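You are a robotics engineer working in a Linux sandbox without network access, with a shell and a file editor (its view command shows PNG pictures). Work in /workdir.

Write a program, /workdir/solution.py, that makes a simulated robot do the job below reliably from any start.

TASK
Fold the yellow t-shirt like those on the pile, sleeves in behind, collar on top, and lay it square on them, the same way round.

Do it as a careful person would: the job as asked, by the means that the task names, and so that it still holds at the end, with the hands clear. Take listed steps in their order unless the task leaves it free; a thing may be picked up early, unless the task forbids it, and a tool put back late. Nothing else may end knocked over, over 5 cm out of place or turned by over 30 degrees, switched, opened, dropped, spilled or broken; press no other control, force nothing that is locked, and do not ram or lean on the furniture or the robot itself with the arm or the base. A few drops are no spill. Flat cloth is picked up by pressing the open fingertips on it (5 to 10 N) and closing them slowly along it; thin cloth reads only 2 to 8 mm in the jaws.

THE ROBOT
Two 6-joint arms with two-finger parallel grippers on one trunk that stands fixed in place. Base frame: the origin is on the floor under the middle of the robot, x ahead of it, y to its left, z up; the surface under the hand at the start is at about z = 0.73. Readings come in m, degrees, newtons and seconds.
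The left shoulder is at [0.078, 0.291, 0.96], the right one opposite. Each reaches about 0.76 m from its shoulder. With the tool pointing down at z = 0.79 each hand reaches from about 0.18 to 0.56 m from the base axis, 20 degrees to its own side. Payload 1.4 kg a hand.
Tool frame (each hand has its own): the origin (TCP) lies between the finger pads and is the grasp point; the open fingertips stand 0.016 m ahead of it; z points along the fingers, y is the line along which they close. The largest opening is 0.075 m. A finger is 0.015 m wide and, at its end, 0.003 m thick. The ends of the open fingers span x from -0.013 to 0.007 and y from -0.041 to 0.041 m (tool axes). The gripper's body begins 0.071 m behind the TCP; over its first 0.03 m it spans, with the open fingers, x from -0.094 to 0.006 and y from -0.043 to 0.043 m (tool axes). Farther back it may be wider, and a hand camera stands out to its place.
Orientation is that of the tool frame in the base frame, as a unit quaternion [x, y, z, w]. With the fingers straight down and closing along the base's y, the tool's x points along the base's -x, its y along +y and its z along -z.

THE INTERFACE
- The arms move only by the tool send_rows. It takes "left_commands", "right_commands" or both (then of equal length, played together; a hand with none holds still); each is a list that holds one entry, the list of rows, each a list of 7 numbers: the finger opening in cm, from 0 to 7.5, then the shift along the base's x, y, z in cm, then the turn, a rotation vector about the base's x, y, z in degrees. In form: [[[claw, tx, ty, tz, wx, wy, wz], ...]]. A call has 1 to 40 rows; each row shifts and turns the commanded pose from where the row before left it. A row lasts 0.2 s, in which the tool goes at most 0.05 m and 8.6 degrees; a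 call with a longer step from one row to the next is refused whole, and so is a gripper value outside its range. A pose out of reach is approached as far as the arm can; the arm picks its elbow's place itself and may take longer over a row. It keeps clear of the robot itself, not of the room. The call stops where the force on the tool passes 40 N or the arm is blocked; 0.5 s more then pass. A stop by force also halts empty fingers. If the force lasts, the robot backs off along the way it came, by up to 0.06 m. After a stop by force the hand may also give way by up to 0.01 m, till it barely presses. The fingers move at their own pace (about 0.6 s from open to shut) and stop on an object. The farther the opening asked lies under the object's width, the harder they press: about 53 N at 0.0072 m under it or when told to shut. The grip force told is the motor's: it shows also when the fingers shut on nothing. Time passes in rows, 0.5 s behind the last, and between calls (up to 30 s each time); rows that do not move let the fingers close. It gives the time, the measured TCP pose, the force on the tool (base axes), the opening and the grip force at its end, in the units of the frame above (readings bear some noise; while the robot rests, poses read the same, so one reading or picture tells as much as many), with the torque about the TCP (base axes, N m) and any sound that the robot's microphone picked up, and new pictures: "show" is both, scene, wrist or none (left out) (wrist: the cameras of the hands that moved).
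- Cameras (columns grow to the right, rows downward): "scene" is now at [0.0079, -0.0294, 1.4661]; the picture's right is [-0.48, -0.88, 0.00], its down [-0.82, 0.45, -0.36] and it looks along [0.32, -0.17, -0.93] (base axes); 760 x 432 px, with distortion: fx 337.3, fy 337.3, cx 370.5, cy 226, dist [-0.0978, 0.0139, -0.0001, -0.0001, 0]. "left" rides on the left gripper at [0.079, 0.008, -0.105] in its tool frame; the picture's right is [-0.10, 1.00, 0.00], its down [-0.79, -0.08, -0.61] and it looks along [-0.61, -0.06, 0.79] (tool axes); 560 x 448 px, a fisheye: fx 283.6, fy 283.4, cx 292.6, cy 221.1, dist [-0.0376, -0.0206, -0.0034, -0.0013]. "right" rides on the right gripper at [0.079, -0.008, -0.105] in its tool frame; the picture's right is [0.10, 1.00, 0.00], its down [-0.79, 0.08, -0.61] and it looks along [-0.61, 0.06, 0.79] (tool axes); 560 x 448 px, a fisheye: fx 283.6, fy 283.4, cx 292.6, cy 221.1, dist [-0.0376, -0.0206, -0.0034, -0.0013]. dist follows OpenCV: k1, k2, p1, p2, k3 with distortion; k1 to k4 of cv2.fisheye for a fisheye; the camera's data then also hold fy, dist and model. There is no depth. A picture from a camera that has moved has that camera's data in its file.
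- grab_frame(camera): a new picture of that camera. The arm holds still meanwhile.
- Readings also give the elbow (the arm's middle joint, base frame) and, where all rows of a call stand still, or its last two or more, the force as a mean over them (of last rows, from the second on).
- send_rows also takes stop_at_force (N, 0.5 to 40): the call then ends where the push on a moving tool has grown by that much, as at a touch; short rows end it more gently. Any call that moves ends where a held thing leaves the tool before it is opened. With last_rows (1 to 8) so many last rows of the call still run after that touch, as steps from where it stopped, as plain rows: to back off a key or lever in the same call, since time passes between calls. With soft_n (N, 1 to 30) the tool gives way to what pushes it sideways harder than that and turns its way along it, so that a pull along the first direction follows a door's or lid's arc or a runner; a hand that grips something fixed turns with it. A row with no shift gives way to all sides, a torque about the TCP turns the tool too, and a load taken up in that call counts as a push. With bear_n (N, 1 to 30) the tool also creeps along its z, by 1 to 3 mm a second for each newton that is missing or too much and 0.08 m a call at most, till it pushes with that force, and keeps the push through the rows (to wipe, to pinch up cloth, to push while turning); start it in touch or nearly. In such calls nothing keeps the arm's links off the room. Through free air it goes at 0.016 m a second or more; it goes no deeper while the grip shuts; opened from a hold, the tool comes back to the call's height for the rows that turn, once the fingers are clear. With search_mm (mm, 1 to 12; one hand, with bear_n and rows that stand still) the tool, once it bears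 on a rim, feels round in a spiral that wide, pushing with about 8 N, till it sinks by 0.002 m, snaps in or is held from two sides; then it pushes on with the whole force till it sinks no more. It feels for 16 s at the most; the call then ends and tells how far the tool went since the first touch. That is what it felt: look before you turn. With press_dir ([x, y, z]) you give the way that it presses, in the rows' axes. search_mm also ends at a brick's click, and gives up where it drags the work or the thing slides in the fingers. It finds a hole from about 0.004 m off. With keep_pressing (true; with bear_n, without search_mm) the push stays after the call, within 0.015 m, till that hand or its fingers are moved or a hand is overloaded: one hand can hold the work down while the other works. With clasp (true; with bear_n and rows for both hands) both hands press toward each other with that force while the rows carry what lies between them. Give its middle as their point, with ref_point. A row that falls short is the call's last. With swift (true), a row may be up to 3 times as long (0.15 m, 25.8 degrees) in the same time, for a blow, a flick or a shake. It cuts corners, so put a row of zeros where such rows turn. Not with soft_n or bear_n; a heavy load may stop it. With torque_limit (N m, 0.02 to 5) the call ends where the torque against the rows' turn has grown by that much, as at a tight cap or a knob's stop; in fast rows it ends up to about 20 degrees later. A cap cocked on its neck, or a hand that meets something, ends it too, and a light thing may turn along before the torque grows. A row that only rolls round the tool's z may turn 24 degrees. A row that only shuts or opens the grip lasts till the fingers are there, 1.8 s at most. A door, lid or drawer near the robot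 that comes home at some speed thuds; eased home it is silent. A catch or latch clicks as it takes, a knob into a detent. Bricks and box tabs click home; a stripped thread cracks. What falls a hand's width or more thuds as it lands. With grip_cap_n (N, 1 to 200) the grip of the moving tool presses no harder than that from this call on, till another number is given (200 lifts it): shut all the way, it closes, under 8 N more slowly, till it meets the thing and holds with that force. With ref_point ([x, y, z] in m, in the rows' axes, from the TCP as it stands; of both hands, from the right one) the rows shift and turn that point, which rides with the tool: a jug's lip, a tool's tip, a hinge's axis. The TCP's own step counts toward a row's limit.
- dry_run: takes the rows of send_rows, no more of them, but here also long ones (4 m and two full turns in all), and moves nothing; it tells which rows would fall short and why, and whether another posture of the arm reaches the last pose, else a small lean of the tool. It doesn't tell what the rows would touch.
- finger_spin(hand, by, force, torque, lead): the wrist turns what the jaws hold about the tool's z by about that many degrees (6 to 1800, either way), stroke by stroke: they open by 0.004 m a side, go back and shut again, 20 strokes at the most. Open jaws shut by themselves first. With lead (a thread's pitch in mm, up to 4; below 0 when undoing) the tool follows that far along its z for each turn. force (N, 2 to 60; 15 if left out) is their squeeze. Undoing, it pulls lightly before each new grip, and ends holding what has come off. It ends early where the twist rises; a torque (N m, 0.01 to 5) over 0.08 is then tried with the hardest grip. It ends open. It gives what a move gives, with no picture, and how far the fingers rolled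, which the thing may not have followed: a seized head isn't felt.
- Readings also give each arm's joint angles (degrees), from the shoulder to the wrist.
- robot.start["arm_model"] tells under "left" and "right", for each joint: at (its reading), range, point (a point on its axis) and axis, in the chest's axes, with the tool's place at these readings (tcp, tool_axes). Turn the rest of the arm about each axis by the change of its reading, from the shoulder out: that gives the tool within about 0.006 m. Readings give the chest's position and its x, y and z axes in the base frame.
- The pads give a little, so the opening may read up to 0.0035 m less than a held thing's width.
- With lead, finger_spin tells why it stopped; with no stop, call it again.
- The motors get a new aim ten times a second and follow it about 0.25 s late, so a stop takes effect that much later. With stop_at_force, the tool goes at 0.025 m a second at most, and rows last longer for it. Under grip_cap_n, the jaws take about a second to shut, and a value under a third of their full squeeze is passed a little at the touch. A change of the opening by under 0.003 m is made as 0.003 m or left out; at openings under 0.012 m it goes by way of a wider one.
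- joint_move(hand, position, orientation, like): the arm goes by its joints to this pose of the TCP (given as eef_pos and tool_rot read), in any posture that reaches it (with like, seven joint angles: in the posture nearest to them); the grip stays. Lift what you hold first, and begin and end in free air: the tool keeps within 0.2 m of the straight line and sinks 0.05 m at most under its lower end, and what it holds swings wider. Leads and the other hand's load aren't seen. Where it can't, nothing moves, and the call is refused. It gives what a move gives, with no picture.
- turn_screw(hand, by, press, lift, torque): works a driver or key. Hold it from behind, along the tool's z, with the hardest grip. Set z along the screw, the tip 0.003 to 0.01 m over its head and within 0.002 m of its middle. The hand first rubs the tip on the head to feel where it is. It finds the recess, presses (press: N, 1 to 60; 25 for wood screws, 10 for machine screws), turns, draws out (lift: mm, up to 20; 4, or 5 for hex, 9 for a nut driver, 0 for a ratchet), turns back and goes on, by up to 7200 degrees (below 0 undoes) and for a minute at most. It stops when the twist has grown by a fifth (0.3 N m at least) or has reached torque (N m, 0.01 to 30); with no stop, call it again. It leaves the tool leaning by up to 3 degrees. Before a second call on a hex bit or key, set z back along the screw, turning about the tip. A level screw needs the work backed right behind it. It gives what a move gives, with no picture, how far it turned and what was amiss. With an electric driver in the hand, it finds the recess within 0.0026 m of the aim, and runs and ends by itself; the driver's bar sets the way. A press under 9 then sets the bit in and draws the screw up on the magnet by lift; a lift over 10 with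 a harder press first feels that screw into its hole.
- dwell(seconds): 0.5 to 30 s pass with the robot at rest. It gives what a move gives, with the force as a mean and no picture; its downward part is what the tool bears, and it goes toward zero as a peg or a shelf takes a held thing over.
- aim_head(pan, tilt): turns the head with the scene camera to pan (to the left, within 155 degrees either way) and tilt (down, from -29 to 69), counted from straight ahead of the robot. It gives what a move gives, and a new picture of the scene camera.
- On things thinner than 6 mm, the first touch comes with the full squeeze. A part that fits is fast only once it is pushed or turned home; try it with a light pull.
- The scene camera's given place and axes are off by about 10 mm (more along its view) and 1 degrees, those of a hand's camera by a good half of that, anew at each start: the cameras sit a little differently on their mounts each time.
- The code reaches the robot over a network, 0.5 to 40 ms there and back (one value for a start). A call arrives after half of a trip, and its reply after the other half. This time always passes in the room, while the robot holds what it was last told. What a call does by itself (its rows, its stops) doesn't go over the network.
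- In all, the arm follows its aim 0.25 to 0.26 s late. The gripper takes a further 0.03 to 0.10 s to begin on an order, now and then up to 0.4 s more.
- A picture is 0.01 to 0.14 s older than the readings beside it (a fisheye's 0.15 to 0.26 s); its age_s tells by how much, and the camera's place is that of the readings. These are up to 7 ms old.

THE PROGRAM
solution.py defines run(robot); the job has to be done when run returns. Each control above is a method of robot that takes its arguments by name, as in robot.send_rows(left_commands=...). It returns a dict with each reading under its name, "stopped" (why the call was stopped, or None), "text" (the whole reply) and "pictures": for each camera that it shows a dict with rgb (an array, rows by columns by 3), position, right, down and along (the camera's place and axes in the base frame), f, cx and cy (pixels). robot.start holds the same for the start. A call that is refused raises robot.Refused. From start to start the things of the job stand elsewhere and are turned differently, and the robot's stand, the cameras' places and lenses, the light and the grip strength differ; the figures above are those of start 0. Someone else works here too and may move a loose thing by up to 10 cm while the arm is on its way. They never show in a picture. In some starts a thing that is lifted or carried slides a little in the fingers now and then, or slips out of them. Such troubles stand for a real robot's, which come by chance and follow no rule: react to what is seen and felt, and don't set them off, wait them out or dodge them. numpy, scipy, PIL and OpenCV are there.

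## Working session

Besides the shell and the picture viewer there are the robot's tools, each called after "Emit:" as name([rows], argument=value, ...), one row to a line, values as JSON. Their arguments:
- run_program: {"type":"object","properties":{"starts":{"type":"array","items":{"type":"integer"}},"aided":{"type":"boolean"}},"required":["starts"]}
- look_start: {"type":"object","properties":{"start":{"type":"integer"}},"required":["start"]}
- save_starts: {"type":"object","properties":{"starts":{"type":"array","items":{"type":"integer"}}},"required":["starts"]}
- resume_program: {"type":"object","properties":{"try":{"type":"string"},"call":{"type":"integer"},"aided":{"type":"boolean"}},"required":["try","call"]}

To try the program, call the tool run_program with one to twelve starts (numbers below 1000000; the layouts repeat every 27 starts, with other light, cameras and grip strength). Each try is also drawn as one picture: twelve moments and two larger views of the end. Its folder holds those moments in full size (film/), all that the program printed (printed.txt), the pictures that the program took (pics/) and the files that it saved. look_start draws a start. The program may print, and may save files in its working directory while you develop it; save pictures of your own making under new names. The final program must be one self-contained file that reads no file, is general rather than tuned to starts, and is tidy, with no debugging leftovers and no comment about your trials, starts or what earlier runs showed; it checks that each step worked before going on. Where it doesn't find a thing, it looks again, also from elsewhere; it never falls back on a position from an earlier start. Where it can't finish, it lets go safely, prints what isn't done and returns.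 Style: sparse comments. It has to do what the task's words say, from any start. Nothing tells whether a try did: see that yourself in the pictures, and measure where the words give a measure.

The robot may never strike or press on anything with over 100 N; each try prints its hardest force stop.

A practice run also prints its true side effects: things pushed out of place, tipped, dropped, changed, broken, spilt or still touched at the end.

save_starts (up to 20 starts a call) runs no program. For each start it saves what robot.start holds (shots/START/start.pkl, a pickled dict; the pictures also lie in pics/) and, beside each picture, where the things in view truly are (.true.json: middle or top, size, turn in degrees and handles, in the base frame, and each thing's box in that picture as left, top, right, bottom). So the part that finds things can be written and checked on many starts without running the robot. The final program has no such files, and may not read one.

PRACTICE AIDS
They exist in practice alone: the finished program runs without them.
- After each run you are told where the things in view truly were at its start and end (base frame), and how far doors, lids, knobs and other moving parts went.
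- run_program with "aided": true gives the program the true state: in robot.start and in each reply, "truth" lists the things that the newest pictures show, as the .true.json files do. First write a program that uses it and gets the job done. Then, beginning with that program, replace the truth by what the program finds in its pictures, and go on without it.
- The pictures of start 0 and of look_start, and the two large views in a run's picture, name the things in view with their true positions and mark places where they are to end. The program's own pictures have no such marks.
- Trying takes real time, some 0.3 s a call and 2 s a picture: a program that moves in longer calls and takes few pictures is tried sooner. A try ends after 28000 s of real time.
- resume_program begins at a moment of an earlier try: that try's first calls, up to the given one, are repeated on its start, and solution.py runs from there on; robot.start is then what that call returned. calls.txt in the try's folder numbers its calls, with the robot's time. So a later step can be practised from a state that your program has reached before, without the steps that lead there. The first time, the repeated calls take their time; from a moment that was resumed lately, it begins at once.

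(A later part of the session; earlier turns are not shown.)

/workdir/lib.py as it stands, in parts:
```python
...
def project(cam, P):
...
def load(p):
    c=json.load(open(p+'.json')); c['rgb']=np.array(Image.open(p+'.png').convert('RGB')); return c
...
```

```bash
cd /workdir && cat > kin.py <<'E'
from scipy.optimize import least_squares
SIDE = {'left': 1, 'right': -1}
UP = A([0, 0, 1.0])
SHELL = A([[x, y, z, 0.004] for x in (-0.092, 0.004) for y in (-0.052, 0.052) for z in (-0.073, -0.101)]
          + [[0.079 + a, b, -0.105 + c, 0.004] for a in (-0.015, 0.015) for b in (-0.015, 0.015) for c in (-0.015, 0.015)]
          + [[-0.06, 0, -0.045, 0.006], [-0.03, 0, -0.02, 0.006], [-0.044, 0, -0.125, 0.033]])
BALLS = A([[-0.07, -0.03, -0.086, 0.033], [-0.07, 0.03, -0.086, 0.033], [-0.018, -0.03, -0.086, 0.033], [-0.018, 0.03, -0.086, 0.033],
           [-0.044, 0, -0.125, 0.033], [0.079, 0, -0.105, 0.024], [0.035, 0, -0.115, 0.012], [-0.025, 0, -0.04, 0.033], [0, 0, 0, 0.02]])


def unit(a):
    return A([np.cos(np.radians(a)), np.sin(np.radians(a)), 0])


def turn(angles):
    """(yaw, tilt, lean): tilt points the fingers ahead along yaw, lean to the left of it."""
    a = np.asarray(angles, float)
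    return Rot.from_euler('ZXY', a[..., [0, 2, 1]] * [1, 1, -1] + [0, 0, 180], degrees=True)


def dot(a, b):
    return (a * b).sum(-1, keepdims=True)


def chain(hand, tip, M):
    """Joint places, joint axes and joint overshoots of an arm, for tool axes M (n, 3, 3)."""
    base = A([0.06, 0.3 * SIDE[hand], 0.96])
    wrist = tip - M @ (TIP + [0.044, 0, 0.1675])
    er = (wrist - base) * [1, 1, 0]
    er /= np.sqrt(dot(er, er))
    z = M[..., 2]
    pitch = np.arctan2(dot(z, er), z[:, 2:]) % (2 * np.pi)
    fore = wrist - 0.0739 * (np.sin(pitch) * er + np.cos(pitch) * UP)
    r, h = dot(fore - base, er) - 0.02, fore[:, 2:] - base[2]
    span = np.hypot(r, h)
    bend = np.arccos(np.clip((span ** 2 - 0.264 ** 2 - 0.2521 ** 2) / (2 * 0.264 * 0.2521), -1, 1))
    q2 = np.arctan2(r, h) - np.arctan2(0.2521 * np.sin(bend), 0.264 + 0.2521 * np.cos(bend))
    q4 = np.degrees(pitch - q2 - bend) - 13.74
    out = np.sin(pitch) * UP - np.cos(pitch) * er
    q6 = np.degrees(np.arctan2(dot(M[..., 1], out), -dot(M[..., 0], out)))
    shoulder = base + 0.02 * er
    elbow = shoulder + 0.264 * (np.sin(q2) * er + np.cos(q2) * UP)
    across = np.cross(UP, er)
    places = np.stack([base + 0 * er, shoulder, elbow, fore, wrist, wrist], 1)
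    axes = np.stack([UP + 0 * er, across, across, across, out, z], 1)
    return places, axes, np.hstack([span - 0.497, 0.15 - span, 0.002 * (abs(q4) - 82), 0.002 * (abs(q6) - 112)])


def give(hand, tip, angles):
    """How far the soft joints let the tip go for each newton pushing it up."""
    places, axes, _ = chain(hand, tip, turn([angles]).as_matrix())
    J = np.cross(axes[0], tip - places[0])
    return (J.T / [80, 80, 80, 30, 30, 30]) @ J[:, 2]


def outside(*gaps):
    g = np.stack(gaps)
    return np.sqrt((np.maximum(g, 0) ** 2).sum(0)) + np.minimum(g.max(0), 0)


class Room:
    def __init__(self, wall, left, pile):
        self.wall, self.left, self.pile = wall, left, pile

    def strain(self, tips, angles):
        """Overshoots (m) of reach and clearance for angles (n, hands, 3)."""
        over, balls = [], []
        for i, (hand, tip) in enumerate(tips.items()):
            M = turn(angles[:, i]).as_matrix()
            places, axes, joints = chain(hand, tip, M)
            elbow, fore, wrist = places[:, 2], places[:, 3], places[:, 4]
            arm = np.stack([wrist, wrist + 0.06 * axes[:, 4], fore, 0.75 * fore + 0.25 * elbow, 0.5 * (fore + elbow)], 1)
            balls.append(np.hstack([tip + (BALLS[:, :3] - TIP) @ M.transpose(0, 2, 1), arm]))
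            P = np.hstack([tip + (SHELL[:, :3] - TIP) @ M.transpose(0, 2, 1), arm[:, :3]])
            x, y, z = P.transpose(2, 0, 1)
            centre, heading = self.pile
            gaps = [z - TABLE - 0.004, self.wall - x, self.left - y,
                    outside(self.wall - 0.052 - x, abs(z - 0.915) - 0.02),
                    outside(x - 0.163, z - 0.84, 0.79 - z),
                    outside(abs((P - centre) @ unit(heading)) - 0.105, abs((P - centre) @ unit(heading + 90)) - 0.095, z - TABLE - 0.042)]
            radius = np.r_[SHELL[:, 3], 0.04, 0.06, 0.04]
            over += [joints, 0.012 - (np.stack(gaps, 1) - radius).min(2)]
        if len(balls) == 2:
            radius = np.r_[BALLS[:, 3], 0.038, 0.04, 0.04, 0.036, 0.036]
            gap = np.linalg.norm(balls[0][:, :, None] - balls[1][:, None], axis=3) - radius[:, None] - radius
            over.append(0.018 - gap.min((1, 2))[:, None])
        return np.hstack(over)

    def postures(self, tips, wish, stiff=(1.5, 1, 1), guess=None):
        """The angles nearest to the wished ones that are in reach and clear, their overshoot and their cost."""
        x0 = A([wish[h] for h in tips], float).ravel()
        weight = np.tile(stiff, len(tips))

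        def cost(X):
            over = self.strain(tips, X.reshape(len(X), -1, 3))
            return np.hstack([(X - x0) * weight, 8000 * np.maximum(over, 0)])

        def slope(x):
            c = cost(np.vstack([x, x + 0.05 * np.eye(len(x))]))
            return (c[1:] - c[0]).T / 0.05

        first = x0 if guess is None else A([guess[h] for h in tips], float).ravel()
        best = None
        for k in ([0, 0, 0], [0, 20, 0], [0, -12, 0], [25, 10, 0], [-25, 10, 0]):
            fit = least_squares(lambda x: cost(x[None])[0], first + np.tile(k, len(tips)), slope, max_nfev=25, xtol=1e-3, ftol=1e-3)
            if best is None or fit.cost < best.cost:
                best = fit
            if best.fun[len(x0):].max() < 12:
                break
        return dict(zip(tips, best.x.reshape(-1, 3))), best.fun[len(x0):].max() / 8000, best.cost
E
cat > base.py <<'E'
import time
import numpy as np
from scipy.spatial.transform import Rotation as Rot
A = np.array
TIP = A([0.004, 0, 0.016])
TABLE = 0.73

def log(*a):
    print(*a, file=open('log.txt', 'a'))

def angles_of(R):
    e = (R * Rot.from_quat([0, 1, 0, 0]).inv()).as_euler('ZXY', degrees=True)
    return A([e[0], -e[2], e[1]])

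class Bot:
    def __init__(s, robot):
        s.r = robot; s.last = robot.start; s.t0 = time.time()
        s.claw = {h: (7.5 if s.last[h + '_finger_gap'] > 0.07 else 0 if s.last[h + '_finger_force'] > 4 else round(100 * s.last[h + '_finger_gap'], 1)) for h in ('left', 'right')}
        s.cmd = {h: s.pose(h) for h in s.claw}
    def pose(s, h):
        R = Rot.from_quat(s.last[h + '_tool_rot'])
        return A(s.last[h + '_eef_pos']) + R.apply(TIP), R
    def gap(s, h): return s.last[h + '_finger_gap']
    def build(s, way, step=0.04, most=8.0):
        hands = [h for h in s.claw if any(h in w for w in way)]
        cur = {h: (*s.cmd[h], s.claw[h]) for h in hands}; rows = {h: [] for h in hands}
        for w in way:
            tg = {}
            for h in hands:
                t = list(w.get(h, ())) + [None] * 3
                tg[h] = tuple(c if v is None else v for c, v in zip(cur[h], t))
            n = w.get('n', 1)
            for h in hands:
                n = max(n, int(np.ceil(np.linalg.norm(tg[h][0] - cur[h][0]) / w.get('step', step) - 1e-6)), int(np.ceil(np.degrees((tg[h][1] * cur[h][1].inv()).magnitude()) / most - 1e-6)))
            for h in hands:
                p0, R0, c0 = cur[h]; p1, R1, c1 = tg[h]; rv = (R1 * R0.inv()).as_rotvec()
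                prev = p0 - R0.apply(TIP)
                for i in range(1, n + 1):
                    f = i / n; R = Rot.from_rotvec(rv * f) * R0; p = p0 + (p1 - p0) * f - R.apply(TIP)
                    rows[h].append([float(v) for v in (c0 + (c1 - c0) * f, *((p - prev) * 100), *np.degrees(rv / n))]); prev = p
                cur[h] = tg[h]
        return rows, cur
    def go(s, way, tag='', show=None, **k):
        rows, cur = s.build(way); n = len(next(iter(rows.values())))
        for i in range(0, n, 40):
            kk = dict(k)
            if show and i + 40 >= n: kk['show'] = show
            s.last = s.r.send_rows(**{h + '_commands': [v[i:i + 40]] for h, v in rows.items()}, **kk)
            cut = s.last['stopped'] or 'out of reach' in s.last['text']
            if cut: break
        L = s.last
        msg = '%-10s r%.0f t%.1f' % (tag, time.time() - s.t0, L['time'])
        for h in rows:
            s.cmd[h] = cur[h][:2]; s.claw[h] = cur[h][2]
            p, R = s.pose(h)
            msg += ' | %s %.3f %.3f %.3f (%d %d %d) e%s Fz %.0f g %.1f/%.0f' % (h[0], *p, *angles_of(R), ((p - s.cmd[h][0]) * 1000).round().astype(int), L[h + '_wrist_force'][2], L[h + '_finger_gap'] * 1000, L[h + '_finger_force'])
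            if cut: s.cmd[h] = s.pose(h)
        log(msg)
        for line in L['text'].split('\n'):
            if line and line.split(':')[0].split('_')[0] not in ('time', 'left', 'right', 'chest position', 'chest axes', 'head pan, tilt', 'stops so far') and 'joints allow' not in line and 'pictures' not in line: log('    !', line[:200])
        if show:
            from PIL import Image
            import json
            s.count = getattr(s, 'count', 0) + 1
            for name, c in L['pictures'].items():
                f = 'p%02d_%s_%s' % (s.count, tag.replace(' ', '_'), name)
                Image.fromarray(c['rgb']).save(f + '.png'); json.dump({k: (v.tolist() if hasattr(v, 'tolist') else v) for k, v in c.items() if k != 'rgb'}, open(f + '.json', 'w'))
        return not cut
    def shirt(s):
        for t in s.last.get('truth', []):
            if t['name'] == 'yellow t-shirt': return t
E
cat > exp.py <<'E'

VARIANT = {}
V = 0.092
U = {'far': 0.348, 'near': 0.025}
TILT = {'far': 32, 'near': -5}

def other(h): return 'left' if h == 'right' else 'right'

def route(b, stops, stiff=(1.5, 1, 1), guess=None):
    """stops: (tips, wish, options)"""
    way = []
    for tips, wish, k in stops:
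        k = dict(k); claw = k.pop('claw', None)
        guess, bad, _ = b.room.postures(tips, wish, stiff, guess)
        if bad > 0.003: log('      posture', {h: (tips[h].round(3).tolist(), guess[h].round().tolist()) for h in tips}, 'bad %.3f' % bad, b.room.strain(tips, A([[guess[h] for h in tips]])).argmax())
        way.append({**{h: (tips[h], turn(guess[h]), claw) for h in tips}, **k})
    return way

def pinch(b, P, wish, opening, tag, z0=0.0, force=8):
    ang, bad, _ = b.room.postures({h: P[h] - UP * 0.01 for h in P}, wish, (1.5, 1, 30))
    if bad > 0.003: log('      pinch posture bad', bad)
    def high(h, z):
        p = P[h] + UP * z; p[0] = min(p[0], b.room.wall - 0.07 - 0.8 * z); return p
    b.go(route(b, [({h: high(h, 0.11) + [0, 0.07 * SIDE[h] * (len(P) - 1), 0] for h in P}, ang, dict(claw=opening)), ({h: high(h, 0.06) for h in P}, ang, {}),
                   ({h: P[h] + UP * (0.02 + z0) for h in P}, ang, {})], (1.5, 1, 10)), tag + ' over', show='wrist')
    off = {h: (b.cmd[h][0] - b.pose(h)[0]) * [0.6, 0.6, 0] for h in P}
    todo = list(P)
    for attempt in range(3):
        touch = {h: P[h] + off[h] + UP * 0.004 + turn(ang[h]).apply([-0.004 * attempt, 0, 0]) * [1, 1, 0] for h in todo}
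        deep = {h: touch[h] - give(h, P[h], ang[h]) * (force + 3 * attempt) for h in todo}
        n = int((opening - 1.3) / 0.45)
        way = [{**{h: (touch[h], turn(ang[h])) for h in todo}, 'n': 2}, {**{h: (deep[h],) for h in todo}, 'n': 2}]
        way += [{h: (deep[h] - UP * 0.0015 * (j % 2 == 0), None, opening - (opening - 1.3) * (j + 1) / n) for h in todo} for j in range(n)]
        way += [{h: (deep[h] - UP * 0.003, None, 0) for h in todo}]
        b.go(way, tag + ' shut')
        todo = [h for h in todo if b.gap(h) < 0.001]
        if not todo: break
        b.go([{**{h: (deep[h], None, opening) for h in todo}, 'n': 3}, {**{h: (touch[h] + UP * 0.015,) for h in todo}, 'n': 2}], tag + ' again')
    return ang

def release(b, hands, out, tag, way=(), claw=3.0, show=None):
    if way: b.go(way, tag + ' down', show=show)
    b.go([{**{h: (b.cmd[h][0] + out * 0.008 + UP * 0.002, None, claw) for h in hands}, 'n': 3},
          {**{h: (b.cmd[h][0] + out * 0.008 + UP * 0.03 - b.cmd[h][1].apply([0, 0, 0.025]),) for h in hands}, 'n': 3}], tag + ' free')

def park(b, tag, y=0.3):
    now = {h: angles_of(b.cmd[h][1]) for h in SIDE}
    mid = {h: A([np.clip(b.cmd[h][0][0], 0.26, b.room.wall - 0.17), b.cmd[h][0][1] + 0.08 * SIDE[h] * (abs(b.cmd[h][0][1]) < 0.25), max(0.86, b.cmd[h][0][2])]) for h in SIDE}
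    b.go(route(b, [(mid, now, {})]) + [{h: (A([0.28, (y if h == 'left' else -0.3), 0.96]), turn((0, 0, 0))) for h in SIDE}], tag + ' park', show='scene')
    t = b.shirt(); log('   ', t['corners'], t['own_corners'], t['neck'], t['top_z'])

def line(H, a, far, v, z, slack=0.0):
    role = {far: 'far', other(far): 'near'}
    tips = {h: H + unit(a) * (U[r] + (slack if r == 'far' else -slack)) + unit(a + 90) * v + UP * z for h, r in role.items()}
    return tips, {h: (a, TILT[r], 0) for h, r in role.items()}

def line_cost(b, H, a, far, s, start=None):
    c = 0
    for (H_, a_, v, z, st) in [(*(start or (H, a)), s * V, -0.01, (1.5, 1, 30)), (H, a, s * (V - 0.14), 0.145, (1.5, 0.5, 0.5)), (H, a, s * V, 0.012, (1.5, 1, 1))]:
        c += b.room.postures(*line(H_, a_, far, v, z), st)[2]
    return c

def plan(b, H, a):
    best = []
    for s in (1, -1):
        for y in (-0.05, -0.02, 0.01, 0.04, 0.07):
            shift = (y - (H + unit(a) * 0.19)[1])
            if shift * s < 0.015 or shift * s > 0.2: continue
            for da in {0, -np.clip(a, -6, 6)}:
                a1 = a + da; H1 = H + unit(a) * 0.19 + A([0, shift, 0]) - unit(a1) * 0.19
                if shift * s < 0.015 + 0.17 * np.radians(abs(da)): continue
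                c1, f1 = min((line_cost(b, H1, a1, f, s, (H, a)), f) for f in SIDE)
                c2, f2 = min((line_cost(b, H1, a1, f, -s), f) for f in SIDE)
                C, ap = b.room.pile; edge = min(((C + unit(ap) * i + unit(ap + 90) * -0.095) - H1) @ unit(a1 + 90) for i in (-0.105, 0.105))
                best.append((c1 + c2 + 1000 * abs(shift) + 5 * abs(da) + 1e5 * max(0, 0.15 - edge), s, y, a1, f1, f2, H1))
    best.sort(key=lambda t: t[0]); log('plan', [(int(t[0]), *t[1:3], int(t[3]), *t[4:6]) for t in best[:3]])
    return best[0][1:]

def side(b, H0, a0, H, a, s, far, tag, extra, top):
    pinch(b, *line(H0, a0, far, s * V, 0), 4.0, tag)
    p0 = line(H0, a0, far, s * V, 0, 0.002)[0]
    tips, wish = line(H, a, far, s * (V - top), top, 0.002)
    def at(v, z, **k): return (*line(H, a, far, s * (V + v), z, 0.002), k)
    def rise(f, **k): return ({h: p0[h] + (tips[h] - p0[h]) * [f ** 1.3, f ** 1.3, f] for h in p0}, wish, k)
    way = route(b, [rise(0.2, n=3), rise(0.45, step=0.025), rise(0.7, step=0.025), rise(1, step=0.025),
                    at(-top + 0.012, top - 0.004, step=0.015), at(-top + 0.035, top - 0.022, step=0.02), at(-0.075, 0.085, step=0.02), at(-0.035, 0.045, step=0.02), at(-0.008, 0.02, step=0.015), at(extra, 0.012, step=0.015)])
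    b.go(way[:4], tag + ' up', show='both')
    release(b, SIDE, unit(a + 90) * s, tag, way[4:]); park(b, tag)

def fit_pose(model, seen):
    m, p = A(model), A(seen)[:, :2]; zm = (m - m.mean(0)) @ [1, 1j]; zp = (p - p.mean(0)) @ [1, 1j]
    a = np.degrees(np.angle((zp * zm.conj()).sum())); c = m.mean(0)
    return A([*p.mean(0), TABLE]) - unit(a) * c[0] - unit(a + 90) * c[1], a

def fold(b):
    t = b.shirt(); o = t['own_corners']
    H0, a0 = fit_pose([(0, 0.1505), (0, -0.1505), (0.385, 0)], [o[0], o[1], t['neck']])
    s, y, a, f1, f2, H = plan(b, H0, a0)
    side(b, H0, a0, H, a, s, f1, 'op1', 0.0, 0.15)
    t = b.shirt(); o = t['own_corners']
    H, a = fit_pose([(0, -s * 0.1505), (0.305, -s * 0.23), (0.385, 0)], [o[(1 + s) // 2], o[2 if s > 0 else 3], t['neck']])
    log('pose', H, a)
    side(b, H, a, H, a, -s, f2, 'op2', 0.0, 0.145)
    c = A(b.shirt()['centre']); eu, ev = unit(a), unit(a + 90); H = H + ev * ((c - H) @ ev) * 0.7 + eu * ((A(b.shirt()['neck']) - H) @ eu - 0.385)
    def pair(p, a, w=0.066, **k): return ({h: p + unit(a + 90) * w * SIDE[h] for h in SIDE}, {h: (a - 90 * SIDE[h], 30, 0) for h in SIDE}, k)
    pinch(b, *pair(H + eu * 0.19, a, 0.065)[:2], 4.0, 'op3')
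    C, ap = b.room.pile; a2 = float(np.clip(ap, -15, 15)); e2 = unit(a2)
    F = A([np.clip(C[0] - 0.1 + 0.3 * np.sin(np.radians(ap)) * 0.6, 0.26, b.room.wall - 0.31), min(0.08, C[1] - 0.27), TABLE]); F[1] -= 0.1 * np.sin(np.radians(a2))
    top = min(0.33, (b.room.wall - 0.11 - H[0]) / eu[0])
    way = route(b, [pair(H + eu * 0.195 + UP * 0.03, a, n=3), pair(H + eu * (0.19 + top) / 2 + UP * 0.13, a, step=0.025), pair(H + eu * top + UP * 0.22, a, step=0.025), pair(F + e2 * 0.21 + UP * 0.215, a2, step=0.02),
                    pair(F + e2 * 0.2 + UP * 0.19, a2, step=0.02), pair(F + e2 * 0.13 + UP * 0.12, a2, step=0.025), pair(F + e2 * 0.06 + UP * 0.05, a2, step=0.025), pair(F + UP * 0.018, a2, step=0.015)])
    b.go(way[:4], 'op3 up', show='both')
    release(b, SIDE, -e2, 'op3', way[4:]); park(b, 'op3', 0.42)
    return a2

def carry(b, a0, k):
    C, a = b.room.pile; h = 'left'; eu, ev = unit(a0), unit(a0 + 90)
    q = A(b.shirt()['corners']); u = np.sort(q @ eu); v = np.sort(q @ ev)
    u0, u1, v0, v1 = u[:2].mean(), u[2:].mean(), v[:2].mean(), v[2:].mean()
    c = eu * (u0 + u1) / 2 + ev * (v0 + v1) / 2 + UP * TABLE; hl, hw = (u1 - u0) / 2, (v1 - v0) / 2
    log('packet', c.round(3), 2 * hl, 2 * hw, 'variant', k)
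    kind, lift = [('side', 0.09), ('side', 0.14), ('side', 0.23), ('corner', 0.31), ('fold', 0.25), ('corner', 0.12)][k]
    if kind == 'side': g = (0, hw - 0.016); da = 90; yaw = 0; span = 2 * hw
    if kind == 'fold': g = (-hl + 0.016, 0); da = 180; yaw = -90; span = 2 * hl
    if kind == 'corner': g = (-hl + 0.022, hw - 0.022); da = 138; yaw = 48; span = 2 * np.hypot(hw, hl) - 0.02
    G = c + eu * g[0] + ev * g[1]; d0 = unit(a0 + da); d = unit(a + da)
    pinch(b, {h: G}, {h: (a0 + yaw, 5, 0)}, 5.0, 'carry', 0.02)
    def at(p, aa, **kk): return ({h: p}, {h: (aa + yaw, 5, 0)}, kk)
    E = C + unit(a) * g[0] + unit(a + 90) * g[1] + d * 0.012 + UP * 0.041
    if lift < 0.2:
        up = [at(G + UP * 0.04, a0, n=3), at(G + UP * lift + d0 * 0.01, a0, step=0.02), at(E - d * 0.15 + UP * (lift - 0.041), a, step=0.02)]
        way = [at(E - d * 0.08 + UP * (lift - 0.041) * 0.8, a, step=0.015), at(E + UP * 0.02, a, step=0.015)]
    else:
        up = [at(G + UP * 0.04, a0, n=3), at(G + UP * lift * 0.6 - d0 * span * 0.3, a0, step=0.02), at(G + UP * lift - d0 * span * 0.6, a0, step=0.02), at(E - d * (span - 0.01) + UP * (lift - 0.031), a, step=0.02)]
        way = [at(E - d * (span - 0.015) + UP * (span - 0.025), a, step=0.015), at(E - d * 0.05 + UP * 0.05, a, step=0.02), at(E + UP * 0.02, a, step=0.015)]
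    b.go(route(b, up, (3, 1, 1)), 'carry up', show='scene')
    release(b, [h], d, 'carry', route(b, way, (3, 1, 1)), claw=4.0, show='both')
    b.go([{h: (b.cmd[h][0] + UP * 0.05 - A([0.03, 0, 0]),)}, {h: (A([0.3, 0.05, 0.96]), turn((0, 0, 0)))}], 'away', show='scene')
    t = b.shirt(); log('   ', t['corners'], t['own_corners'], t['neck'], t['top_z'])

def run(robot):
    b = Bot(robot); T = robot.start['truth']
    t = max((t for t in T if t['name'].startswith('folded')), key=lambda t: t['centre'][2])
    towel = [t for t in T if t['name'] == 'checked towel'][0]['centre']
    b.room = Room(0.64 + towel[0] - 0.256, towel[1] + 1.14, (A([*t['centre'][:2], TABLE]), t['yaw'] + 90))
    k = VARIANT.get(round(robot.start['pictures']['scene']['f'] + robot.start['pictures']['left']['f'], 1), 0)
    robot.aim_head(pan=0, tilt=69)
    carry(b, fold(b), k)
E
cat > fake.py <<'E'
import pickle, json, sys, glob, os, time, numpy as np
from scipy.spatial.transform import Rotation as Rot
import solution as S
class Fake:
    class Refused(Exception): pass
    def __init__(s,n):
        s.start=pickle.load(open(f'/workdir/shots/{n}/start.pkl','rb')); s.start['truth']=[t for f in glob.glob(f'/workdir/shots/{n}/pics/*.true.json') for t in json.load(open(f))['things']]; s.st=dict(s.start); s.st['text']=''; s.st['pictures']={}
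    def aim_head(s,**k): return s.st
    def grab_frame(s,**k): return s.st
    def send_rows(s,**k):
        st=dict(s.st)
        for h in ('left','right'):
            if h+'_commands' in k:
                p=np.array(st[h+'_eef_pos']);R=Rot.from_quat(st[h+'_tool_rot']); rows=k[h+'_commands'][0]
                assert len(rows)<=40
                for r in rows:
                    assert np.linalg.norm(r[1:4])<=5 and np.linalg.norm(r[4:])<=8.6 and 0<=r[0]<=7.5,r
                    p=p+np.array(r[1:4])/100;R=Rot.from_rotvec(r[4:],degrees=True)*R
                st[h+'_eef_pos']=p.round(5).tolist();st[h+'_tool_rot']=R.as_quat().tolist(); st[h+'_finger_gap']=max(0.003,r[0]/100)
        st['time']+=0.5+0.2*len(rows); s.st=st; return st
if __name__=='__main__':
    os.chdir('/tmp')
    for n in sys.argv[1:]:
        if os.path.exists('log.txt'): os.remove('log.txt')
        t=time.time(); S.run(Fake(int(n))); L=open('log.txt').read().split('\n')
        print(n,'cpu %.1f'%(time.time()-t),*[l[:170] for l in L if l.startswith('plan') or 'posture' in l][:2],sep=' | ')
E
cat base.py kin.py exp.py > solution.py; python3 fake.py 10 1 5 7 9 15 22 24 25; cut -c1-180 /tmp/log.txt | head -20
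```

```text
10 | cpu 14.6 | plan [(4361, 1, 0.01, 0, 'right', 'left'), (4536, 1, 0.04, 0, 'right', 'left'), (4574, 1, 0.01, -1, 'right', 'left')] |       pinch posture bad 0.0066857007402956
1 | cpu 13.8 | plan [(1280, 1, -0.05, -10, 'right', 'right'), (1418, 1, -0.02, -10, 'right', 'right'), (1453, 1, -0.02, -4, 'right', 'right')] |       pinch posture bad 0.003072723762313361
5 | cpu 14.8 | plan [(8119, 1, -0.05, 2, 'right', 'right'), (8125, 1, -0.05, 0, 'right', 'right'), (8143, 1, -0.02, 2, 'right', 'right')] |       pinch posture bad 0.008400200336950972
7 | cpu 12.7 | plan [(397, 1, 0.01, 0, 'left', 'right'), (423, 1, -0.02, 0, 'left', 'right'), (460, 1, 0.04, 0, 'left', 'right')]
9 | cpu 13.6 | plan [(1143, 1, -0.02, 2, 'left', 'right'), (1162, 1, -0.05, 2, 'left', 'right'), (3663, 1, -0.05, 8, 'left', 'right')] |       pinch posture bad 0.008322163857858538
15 | cpu 8.3 | plan [(164, -1, 0.04, 0, 'right', 'left'), (164, -1, 0.04, 0, 'right', 'left'), (175, -1, 0.01, 0, 'right', 'left')]
22 | cpu 16.1 | plan [(813, 1, -0.05, -4, 'right', 'right'), (923, 1, -0.05, 0, 'right', 'right'), (943, 1, -0.02, -4, 'right', 'right')]
24 | cpu 10.1 | plan [(1844, -1, -0.05, -8, 'right', 'right'), (1883, -1, 0.01, -8, 'right', 'left'), (1885, -1, -0.02, -8, 'right', 'left')] |       pinch posture bad 0.006674209660125089
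25 | cpu 9.3 | plan [(6025, -1, 0.01, 9, 'left', 'left'), (6098, -1, -0.02, 9, 'left', 'left'), (6124, -1, -0.02, 3, 'left', 'left')] |       pinch posture bad 0.006935695914188725
plan [(6025, -1, 0.01, 9, 'left', 'left'), (6098, -1, -0.02, 9, 'left', 'left'), (6124, -1, -0.02, 3, 'left', 'left')]
      pinch posture bad 0.006935695914188725
op1 over   r9 t3.1 | l 0.550 -0.036 0.750 (5 37 0) e[0 0 0] Fz -0 g 40.0/0 | r 0.232 -0.090 0.750 (0 -16 0) e[0 0 0] Fz 0 g 40.0/0
op1 shut   r9 t5.8 | l 0.526 -0.019 0.685 (5 37 0) e[0 0 0] Fz -0 g 3.0/0 | r 0.231 -0.094 0.721 (0 -16 0) e[0 0 0] Fz 0 g 3.0/0
op1 up     r9 t8.5 | l 0.527 0.094 0.880 (9 31 0) e[0 0 0] Fz -0 g 3.0/0 | r 0.204 0.039 0.880 (9 -4 0) e[0 0 0] Fz 0 g 3.0/0
op1 down   r9 t11.6 | l 0.552 -0.054 0.742 (9 38 -1) e[0 0 0] Fz -0 g 3.0/0 | r 0.230 -0.109 0.742 (9 -5 0) e[0 0 0] Fz 0 g 3.0/0
op1 free   r9 t13.3 | l 0.538 -0.063 0.792 (9 38 -1) e[0 0 0] Fz -0 g 30.0/0 | r 0.233 -0.116 0.797 (9 -5 0) e[0 0 0] Fz 0 g 30.0/0
op1 park   r9 t16.4 | l 0.280 0.300 0.960 (0 0 0) e[0 0 0] Fz -0 g 30.0/0 | r 0.280 -0.300 0.960 (0 0 0) e[0 0 0] Fz 0 g 30.0/0
    [[0.217, -0.152, 0.732], [0.532, -0.179, 0.733], [0.454, 0.275, 0.733], [0.166, 0.144, 0.732]] [[0.166, 0.144, 0.732], [0.217, -0.152, 0.732], [0.532, -0.179, 0.733], [0.454, 0
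pose [ 0.19178078 -0.0039261   0.73      ] 9.742840164773023
      pinch posture bad 0.008380522502257718
op2 over   r9 t19.5 | l 0.519 0.146 0.750 (9 32 0) e[0 0 0] Fz -0 g 40.0/0 | r 0.201 0.091 0.750 (9 -18 0) e[0 0 0] Fz 0 g 40.0/0
op2 shut   r9 t22.2 | l 0.493 0.155 0.700 (9 32 0) e[0 0 0] Fz -0 g 3.0/0 | r 0.199 0.081 0.710 (9 -18 0) e[0 0 0] Fz 0 g 3.0/0
op2 up     r9 t24.9 | l 0.546 0.003 0.875 (9 33 -1) e[0 0 0] Fz -0 g 3.0/0 | r 0.223 -0.052 0.875 (9 -4 0) e[0 0 0] Fz 0 g 3.0/0
op2 down   r9 t28.0 | l 0.521 0.146 0.742 (9 32 0) e[0 0 0] Fz -0 g 3.0/0 | r 0.199 0.091 0.742 (9 -8 0) e[0 0 0] Fz 0 g 3.0/0
op2 free   r9 t29.7 | l 0.507 0.152 0.793 (9 32 0) e[0 0 0] Fz -0 g 30.0/0 | r 0.201 0.099 0.797 (9 -8 0) e[0 0 0] Fz 0 g 30.0/0
op2 park   r9 t32.6 | l 0.280 0.300 0.960 (0 0 0) e[0 0 0] Fz -0 g 30.0/0 | r 0.280 -0.300 0.960 (0 0 0) e[0 0 0] Fz 0 g 30.0/0
    [[0.217, -0.152, 0.732], [0.532, -0.179, 0.733], [0.454, 0.275, 0.733], [0.166, 0.144, 0.732]] [[0.166, 0.144, 0.732], [0.217, -0.152, 0.732], [0.532, -0.179, 0.733], [0.454, 0
op3 over   r9 t36.5 | l 0.368 0.092 0.750 (-80 30 0) e[0 0 0] Fz -0 g 40.0/0 | r 0.390 -0.036 0.750 (99 29 0) e[0 0 0] Fz 0 g 40.0/0
op3 shut   r9 t39.2 | l 0.350 0.104 0.713 (-80 30 0) e[0 0 0] Fz -0 g 3.0/0 | r 0.373 -0.049 0.709 (99 29 0) e[0 0 0] Fz 0 g 3.0/0
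```

```bash
cd /workdir && cat > /tmp/t.py <<'E'
import sys; sys.path.insert(0,'/workdir')
from solution import *
names=['span','min','q4','q6','table','wall','left','sill','plate','pile']; names=['F'+n for n in names]+['N'+n for n in names]+['arms']
room=Room(0.64,0.72,(A([0.4,0.45,0.73]),0))
for xn,xf in ((0.205,0.528),(0.225,0.528),(0.24,0.528),(0.225,0.548),(0.24,0.548),(0.245,0.568)):
  for y in (-0.1,-0.05,0,0.05,0.1,0.15):
    tips={'left':A([xf,y,0.72]),'right':A([xn,y,0.72])}
    ang,bad,c=room.postures(tips,{'left':(0,32,0),'right':(0,-5,0)},(1.5,1,30))
    st=room.strain(tips,A([[ang[h] for h in tips]]))[0]
    print('%.3f %.3f y%5.2f'%(xn,xf,y),*[ang[h][:2].round().astype(int) for h in tips],'%.3f %d'%(bad,c),[names[i] for i in np.where(st>0)[0]])
E
python3 /tmp/t.py; python3 -c "
import pickle;s=pickle.load(open('/workdir/shots/0/start.pkl','rb'));print([j['range'] for j in s['arm_model']['left']['joints']] if 'joints' in s['arm_model']['left'] else s['arm_model']['left'])"
```

```text
0.205 0.528 y-0.10 [-8 37] [  0 -18] 0.008 4096 ['Fspan', 'Ftable', 'Ntable', 'Nplate']
0.205 0.528 y-0.05 [ 0 32] [  0 -18] 0.008 4013 ['Ntable', 'Nplate']
0.205 0.528 y 0.00 [ 0 32] [  0 -18] 0.008 4013 ['Ntable', 'Nplate']
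0.205 0.528 y 0.05 [ 0 32] [  0 -18] 0.008 4013 ['Fsill', 'Ntable', 'Nplate']
0.205 0.528 y 0.10 [ 0 33] [  0 -18] 0.009 4014 ['Ntable', 'Nplate']
0.205 0.528 y 0.15 [ 0 33] [ -4 -18] 0.008 4034 ['Fsill', 'Ntable', 'Nplate']
0.225 0.528 y-0.10 [-14  35] [ -1 -18] 0.008 2912 ['Fspan', 'Ntable', 'Nplate', 'arms']
0.225 0.528 y-0.05 [-7 31] [ -2 -18] 0.008 2773 ['Fsill', 'Ntable', 'Nplate', 'arms']
0.225 0.528 y 0.00 [-6 32] [ -3 -18] 0.008 2835 ['Fsill', 'Ntable', 'Nplate', 'arms']
0.225 0.528 y 0.05 [-11  32] [ -4 -18] 0.008 2955 ['Fsill', 'Ntable', 'Nplate', 'arms']
0.225 0.528 y 0.10 [-13  33] [ -7 -18] 0.009 3099 ['Fsill', 'Ntable', 'Nplate', 'arms']
0.225 0.528 y 0.15 [-13  33] [-10 -19] 0.009 3224 ['Fsill', 'Ntable', 'Nplate', 'arms']
0.240 0.528 y-0.10 [-18  34] [  0 -13] 0.005 1281 ['Fspan', 'Ntable', 'Nplate', 'arms']
0.240 0.528 y-0.05 [-2 31] [ -1 -13] 0.004 1150 ['Fsill', 'Ntable', 'Nplate', 'arms']
0.240 0.528 y 0.00 [10 32] [-11 -14] 0.005 1366 ['Fsill', 'Ntable', 'Nplate', 'arms']
0.240 0.528 y 0.05 [-14  37] [-16 -13] 0.005 1734 ['Ntable', 'Nplate', 'arms']
0.240 0.528 y 0.10 [-19  33] [ -7 -14] 0.005 1491 ['Fsill', 'Ntable', 'Nplate', 'arms']
0.240 0.528 y 0.15 [-18  34] [-13 -14] 0.005 1572 ['Fsill', 'Ntable', 'Nplate', 'arms']
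0.225 0.548 y-0.10 [-20  38] [  0 -18] 0.008 3199 ['Fspan', 'Ftable', 'Ntable', 'Nplate']
0.225 0.548 y-0.05 [-9 37] [ -1 -18] 0.008 2798 ['Fsill', 'Ntable', 'Nplate', 'arms']
0.225 0.548 y 0.00 [-7 37] [ -5 -18] 0.009 2895 ['Ftable', 'Fsill', 'Ntable', 'Nplate', 'arms']
0.225 0.548 y 0.05 [-6 38] [ -8 -19] 0.009 3044 ['Ftable', 'Fsill', 'Ntable', 'Nplate', 'arms']
0.225 0.548 y 0.10 [-4 38] [-12 -19] 0.009 3248 ['Ftable', 'Fsill', 'Ntable', 'Nplate', 'arms']
0.225 0.548 y 0.15 [-4 38] [-15 -19] 0.009 3481 ['Ftable', 'Fsill', 'Ntable', 'Nplate', 'arms']
0.240 0.548 y-0.10 [-20  38] [  0 -13] 0.005 1418 ['Fspan', 'Ftable', 'Ntable', 'Nplate']
0.240 0.548 y-0.05 [-8 37] [ -1 -13] 0.005 983 ['Fsill', 'Ntable', 'Nplate', 'arms']
0.240 0.548 y 0.00 [-7 37] [ -6 -14] 0.005 1092 ['Ftable', 'Fsill', 'Ntable', 'Nplate', 'arms']
0.240 0.548 y 0.05 [-5 38] [-10 -14] 0.005 1247 ['Ftable', 'Fsill', 'Ntable', 'Nplate', 'arms']
0.240 0.548 y 0.10 [-4 38] [-15 -14] 0.005 1454 ['Ftable', 'Fsill', 'Ntable', 'Nplate', 'arms']
0.240 0.548 y 0.15 [-4 38] [-19 -14] 0.005 1693 ['Ftable', 'Fsill', 'Ntable', 'Nplate', 'arms']
0.245 0.568 y-0.10 [-18  42] [  0 -11] 0.011 5557 ['Fspan', 'Ftable', 'Fsill', 'Ntable', 'Nplate']
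0.245 0.568 y-0.05 [-4 41] [  0 -11] 0.009 4276 ['Ftable', 'Fsill', 'Ntable', 'Nplate', 'arms']
0.245 0.568 y 0.00 [-4 41] [ -4 -12] 0.010 5011 ['Ftable', 'Fsill', 'Ntable', 'Nplate', 'arms']
0.245 0.568 y 0.05 [-4 42] [-10 -12] 0.010 5773 ['Ftable', 'Fsill', 'Ntable', 'Nplate', 'arms']
0.245 0.568 y 0.10 [-3 42] [-15 -12] 0.011 6515 ['Ftable', 'Fsill', 'Ntable', 'Nplate', 'arms']
0.245 0.568 y 0.15 [-2 42] [-19 -12] 0.011 7204 ['Ftable', 'Fsill', 'Ntable', 'Nplate', 'arms']
{'at': [27.18, 9.51, 0.0, 94.96, 75.06, 90.35, 26.85], 'range': [[-148.0, 173.0], [-88.0, 118.0], [0.0, 0.0], [2.0, 175.0], [-88.0, 88.0], [2.0, 178.0], [-118.0, 118.0]], 'point': [[0.06, 0.3, -0.0409], [0.0778, 0.2908, 0.0], [0.0778, 0.2908, 0.0], [0.1166, 0.2709, 0.2604], [0.3409, 0.1557, 0.2572], [0.3766, 0.1374, 0.1836], [0.3419, 0.1555, 0.148]], 'axis': [[0.0, 0.0, -1.0], [0.4568, 0.8896, 0.0], [0.0, 0.0, 0.0], [0.4568, 0.8896, 0.0], [0.4568, 0.8896, 0.0], [0.8896, -0.4568, 0.0082], [-0.0102, -0.0017, 0.9999]], 'slides': [False, False, False, False, False, False, False], 'tcp': [0.2992, 0.156, 0.0165], 'tool_axes': [[-0.9999, 0.0058, -0.0101], [0.0058, 1.0, 0.0018], [0.0102, 0.0017, -0.9999]]}
```

```bash
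cd /workdir && cat > /tmp/t.py <<'E'
import sys; sys.path.insert(0,'/workdir')
from solution import *
from lib import *
ims=[]
for f,poses,crop in (('runs/008_start64/pics/020_scene',{'left':((0.298,0.144,0.745),(-95,32,0)),'right':((0.291,0.021,0.751),(84,32,-1))},(170,90,450,290)),('runs/008_start64/pics/013_scene',{'left':((0.569,0.048,0.745),(10,41,-2)),'right':((0.258,-0.063,0.740),(11,-5,0))},(230,40,510,240))):
    c=load(f); k=3; im=cv2.resize(c['rgb'],None,fx=k,fy=k,interpolation=cv2.INTER_CUBIC); im=((im/255)**0.6*255).astype('u1')
    for h,(p,a) in poses.items():
        pl,ax,_=chain(h,A(p),turn([a]).as_matrix()); pl=pl[0];ax=ax[0]
        for P,col in [(pl[4]+ax[4]*d,(255,0,0)) for d in (0,0.025,0.05,0.075,0.1)]+[(pl[3],(0,255,0)),(A(p),(0,0,255))]:
            u,v=project(c,P); cv2.circle(im,(int(u*k),int(v*k)),3,col,-1)
        P=pl[4]+ax[4]*0.06; u,v=project(c,P); cv2.circle(im,(int(u*k),int(v*k)),int(k*c['f']*0.04/((P-c['position'])@c['along'])),(255,0,0),1)
    ims.append(im[crop[1]*k:crop[3]*k,crop[0]*k:crop[2]*k])
Image.fromarray(np.hstack(ims)).save('v/a.png')
E
python3 /tmp/t.py
```

```text
(no output)
```

View /workdir/v/a.png

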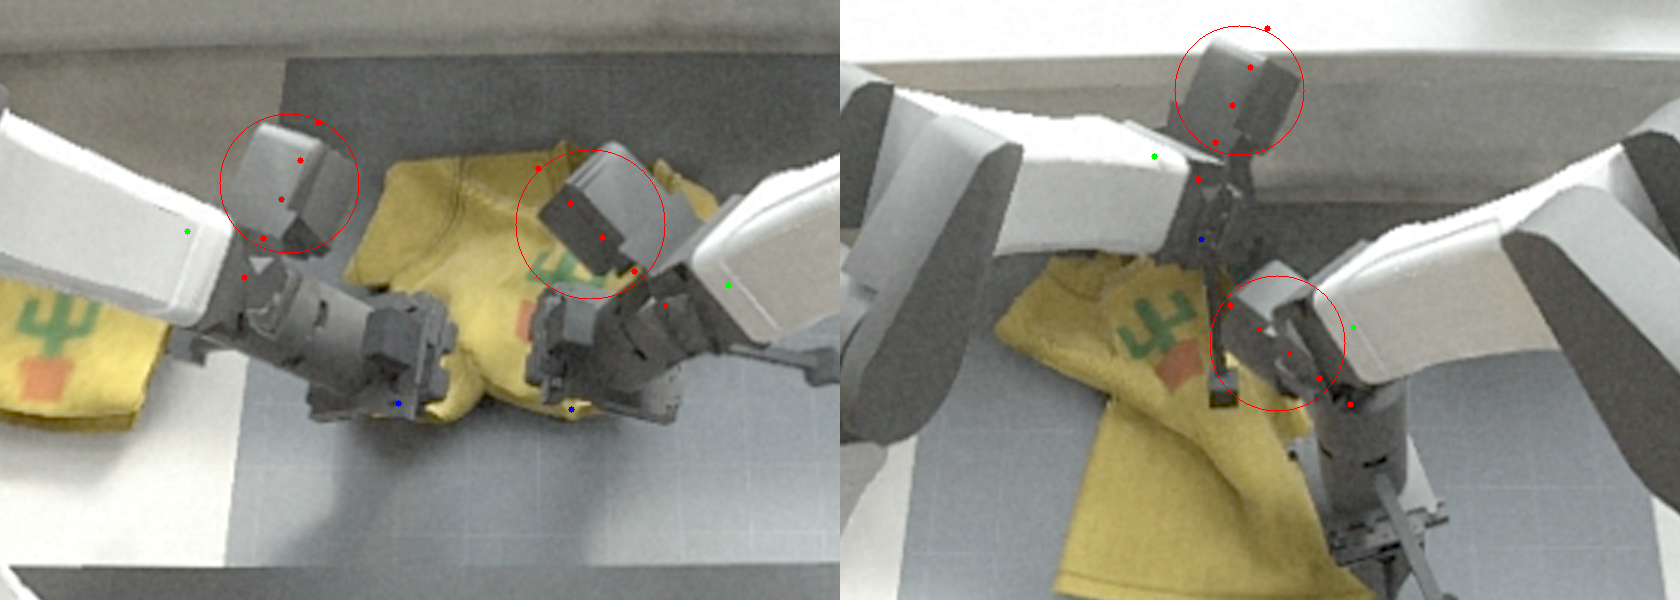

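```bash
cd /workdir && python3 - <<'E'
t=open('kin.py').read()
t=t.replace("gaps = [z - TABLE - 0.004,","gaps = [np.where(np.arange(P.shape[1]) < 16, z - TABLE, 1),").replace("outside(x - 0.163, z - 0.84, 0.79 - z)","outside(x - 0.163, z - 0.855, 0.79 - z)").replace("0.04, 0.06, 0.04]\n            over","0.04, 0.05, 0.04]\n            over")
open('kin.py','w').write(t)
t=open('exp.py').read()
t=t.replace("{h: P[h] - UP * 0.01 for h in P}, wish","P, wish").replace("s * V, -0.01, (1.5","s * V, 0, (1.5")
t=t.replace("""def line(H, a, far, v, z, slack=0.0):
""","""def set_grips(b, H, a, s):
    x = (H + unit(a + 90) * s * V)[0]; c = unit(a)[0]
    U['near'] = float(np.clip((0.236 - x) / c, 0.025, 0.06)); U['far'] = float(np.clip((b.room.wall - 0.085 - x) / c, 0.32, 0.348))

def line(H, a, far, v, z, slack=0.0):
""")
t=t.replace("c1, f1 = min(","set_grips(b, H, a, s); c1, f1 = min(").replace("c2, f2 = min(","set_grips(b, H1, a1, -s); c2, f2 = min(")
t=t.replace("    pinch(b, *line(H0, a0, far, s * V, 0), 4.0, tag)","    set_grips(b, H0, a0, s)\n    pinch(b, *line(H0, a0, far, s * V, 0), 4.0, tag)")
open('exp.py','w').write(t)
E
cat base.py kin.py exp.py > solution.py; (python3 fake.py 0 1 2 3 4 5 6 7 8 9 10 11 12 13 > /tmp/o1 &  python3 fake.py 14 15 16 17 18 19 20 21 22 23 24 25 26 > /tmp/o2; wait); cat /tmp/o1 /tmp/o2 | sed 's/), (.*)\]//' | cut -c1-220
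```

```text
0 | cpu 6.3 | plan [(476, -1, -0.05, -2, 'right', 'right'
1 | cpu 7.3 | plan [(282, 1, -0.05, -10, 'right', 'right'
2 | cpu 4.6 | plan [(179, 1, 0.07, 11, 'left', 'left'
3 | cpu 6.4 | plan [(404, 1, 0.04, 1, 'left', 'left' |       pinch posture bad 0.003282495556850659
4 | cpu 7.1 | plan [(492, 1, -0.02, -2, 'right', 'right'
5 | cpu 11.4 | plan [(423, 1, -0.02, 0, 'left', 'right'
6 | cpu 13.7 | plan [(812, -1, -0.05, -1, 'right', 'right'
7 | cpu 9.9 | plan [(337, 1, -0.02, 0, 'left', 'right'
8 | cpu 6.4
9 | cpu 8.6 | plan [(255, 1, -0.05, 2, 'left', 'right'
10 | cpu 6.6 | plan [(529, -1, -0.05, -1, 'right', 'right'
11 | cpu 10.2 | plan [(346, 1, -0.02, 0, 'left', 'right'
12 | cpu 5.6 | plan [(470, -1, 0.01, 2, 'left', 'left'
13 | cpu 10.5 | plan [(314, 1, -0.02, 0, 'left', 'right'
14 | cpu 7.3
15 | cpu 7.4
16 | cpu 6.7 | plan [(240, 1, 0.01, -3, 'left', 'right'
17 | cpu 7.7 | plan [(287, -1, 0.04, 3, 'right', 'left'
18 | cpu 7.6 | plan [(167, 1, 0.01, 1, 'left', 'right'
19 | cpu 6.6
20 | cpu 5.8 | plan [(393, 1, -0.02, -4, 'right', 'right'
21 | cpu 9.6 | plan [(405, 1, -0.05, -11, 'right', 'right' |       posture {'right': ([0.553, -0.066, 0.76], [-10.0, 34.0, -3.0]), 'left': ([0.235, -0.004, 0.76], [-11.0, -5.0, 0.0])} bad 0.006 7
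22 | cpu 13.7 | plan [(509, 1, -0.05, -4, 'right', 'right'
23 | cpu 7.7 | plan [(322, 1, 0.04, 4, 'left', 'left' |       pinch posture bad 0.005124383954492648
24 | cpu 4.8 | plan [(239, -1, 0.01, -2, 'right', 'left'
25 | cpu 7.7 | plan [(537, -1, -0.02, 3, 'left', 'left'
26 | cpu 6.4
```

```bash
cd /workdir && cat > setvar.py <<'E'
import pickle,re,sys
V={}
for a in sys.argv[1:]:
    s,k=a.split(':'); st=pickle.load(open(f'shots/{s}/start.pkl','rb'))
    V[round(st['pictures']['scene']['f']+st['pictures']['left']['f'],1)]=int(k)
assert len(V)==len(sys.argv)-1
t=re.sub(r'VARIANT = \{.*\}','VARIANT = %r'%V,open('exp.py').read()); open('exp.py','w').write(t)
E
python3 setvar.py 10:0 26:1 19:2 8:3 3:4 14:5 16:0 18:1 7:2 15:3 2:4 20:1 && cat base.py kin.py exp.py > solution.py && python3 fake.py 26 8 3 14 2 | sed 's/plan.*)\]//' | cut -c1-200
```

```text
26 | cpu 6.3 | 
8 | cpu 6.7 | 
3 | cpu 6.7 |  |       pinch posture bad 0.003282495556850659
14 | cpu 7.1 | 
2 | cpu 4.5 | 
```

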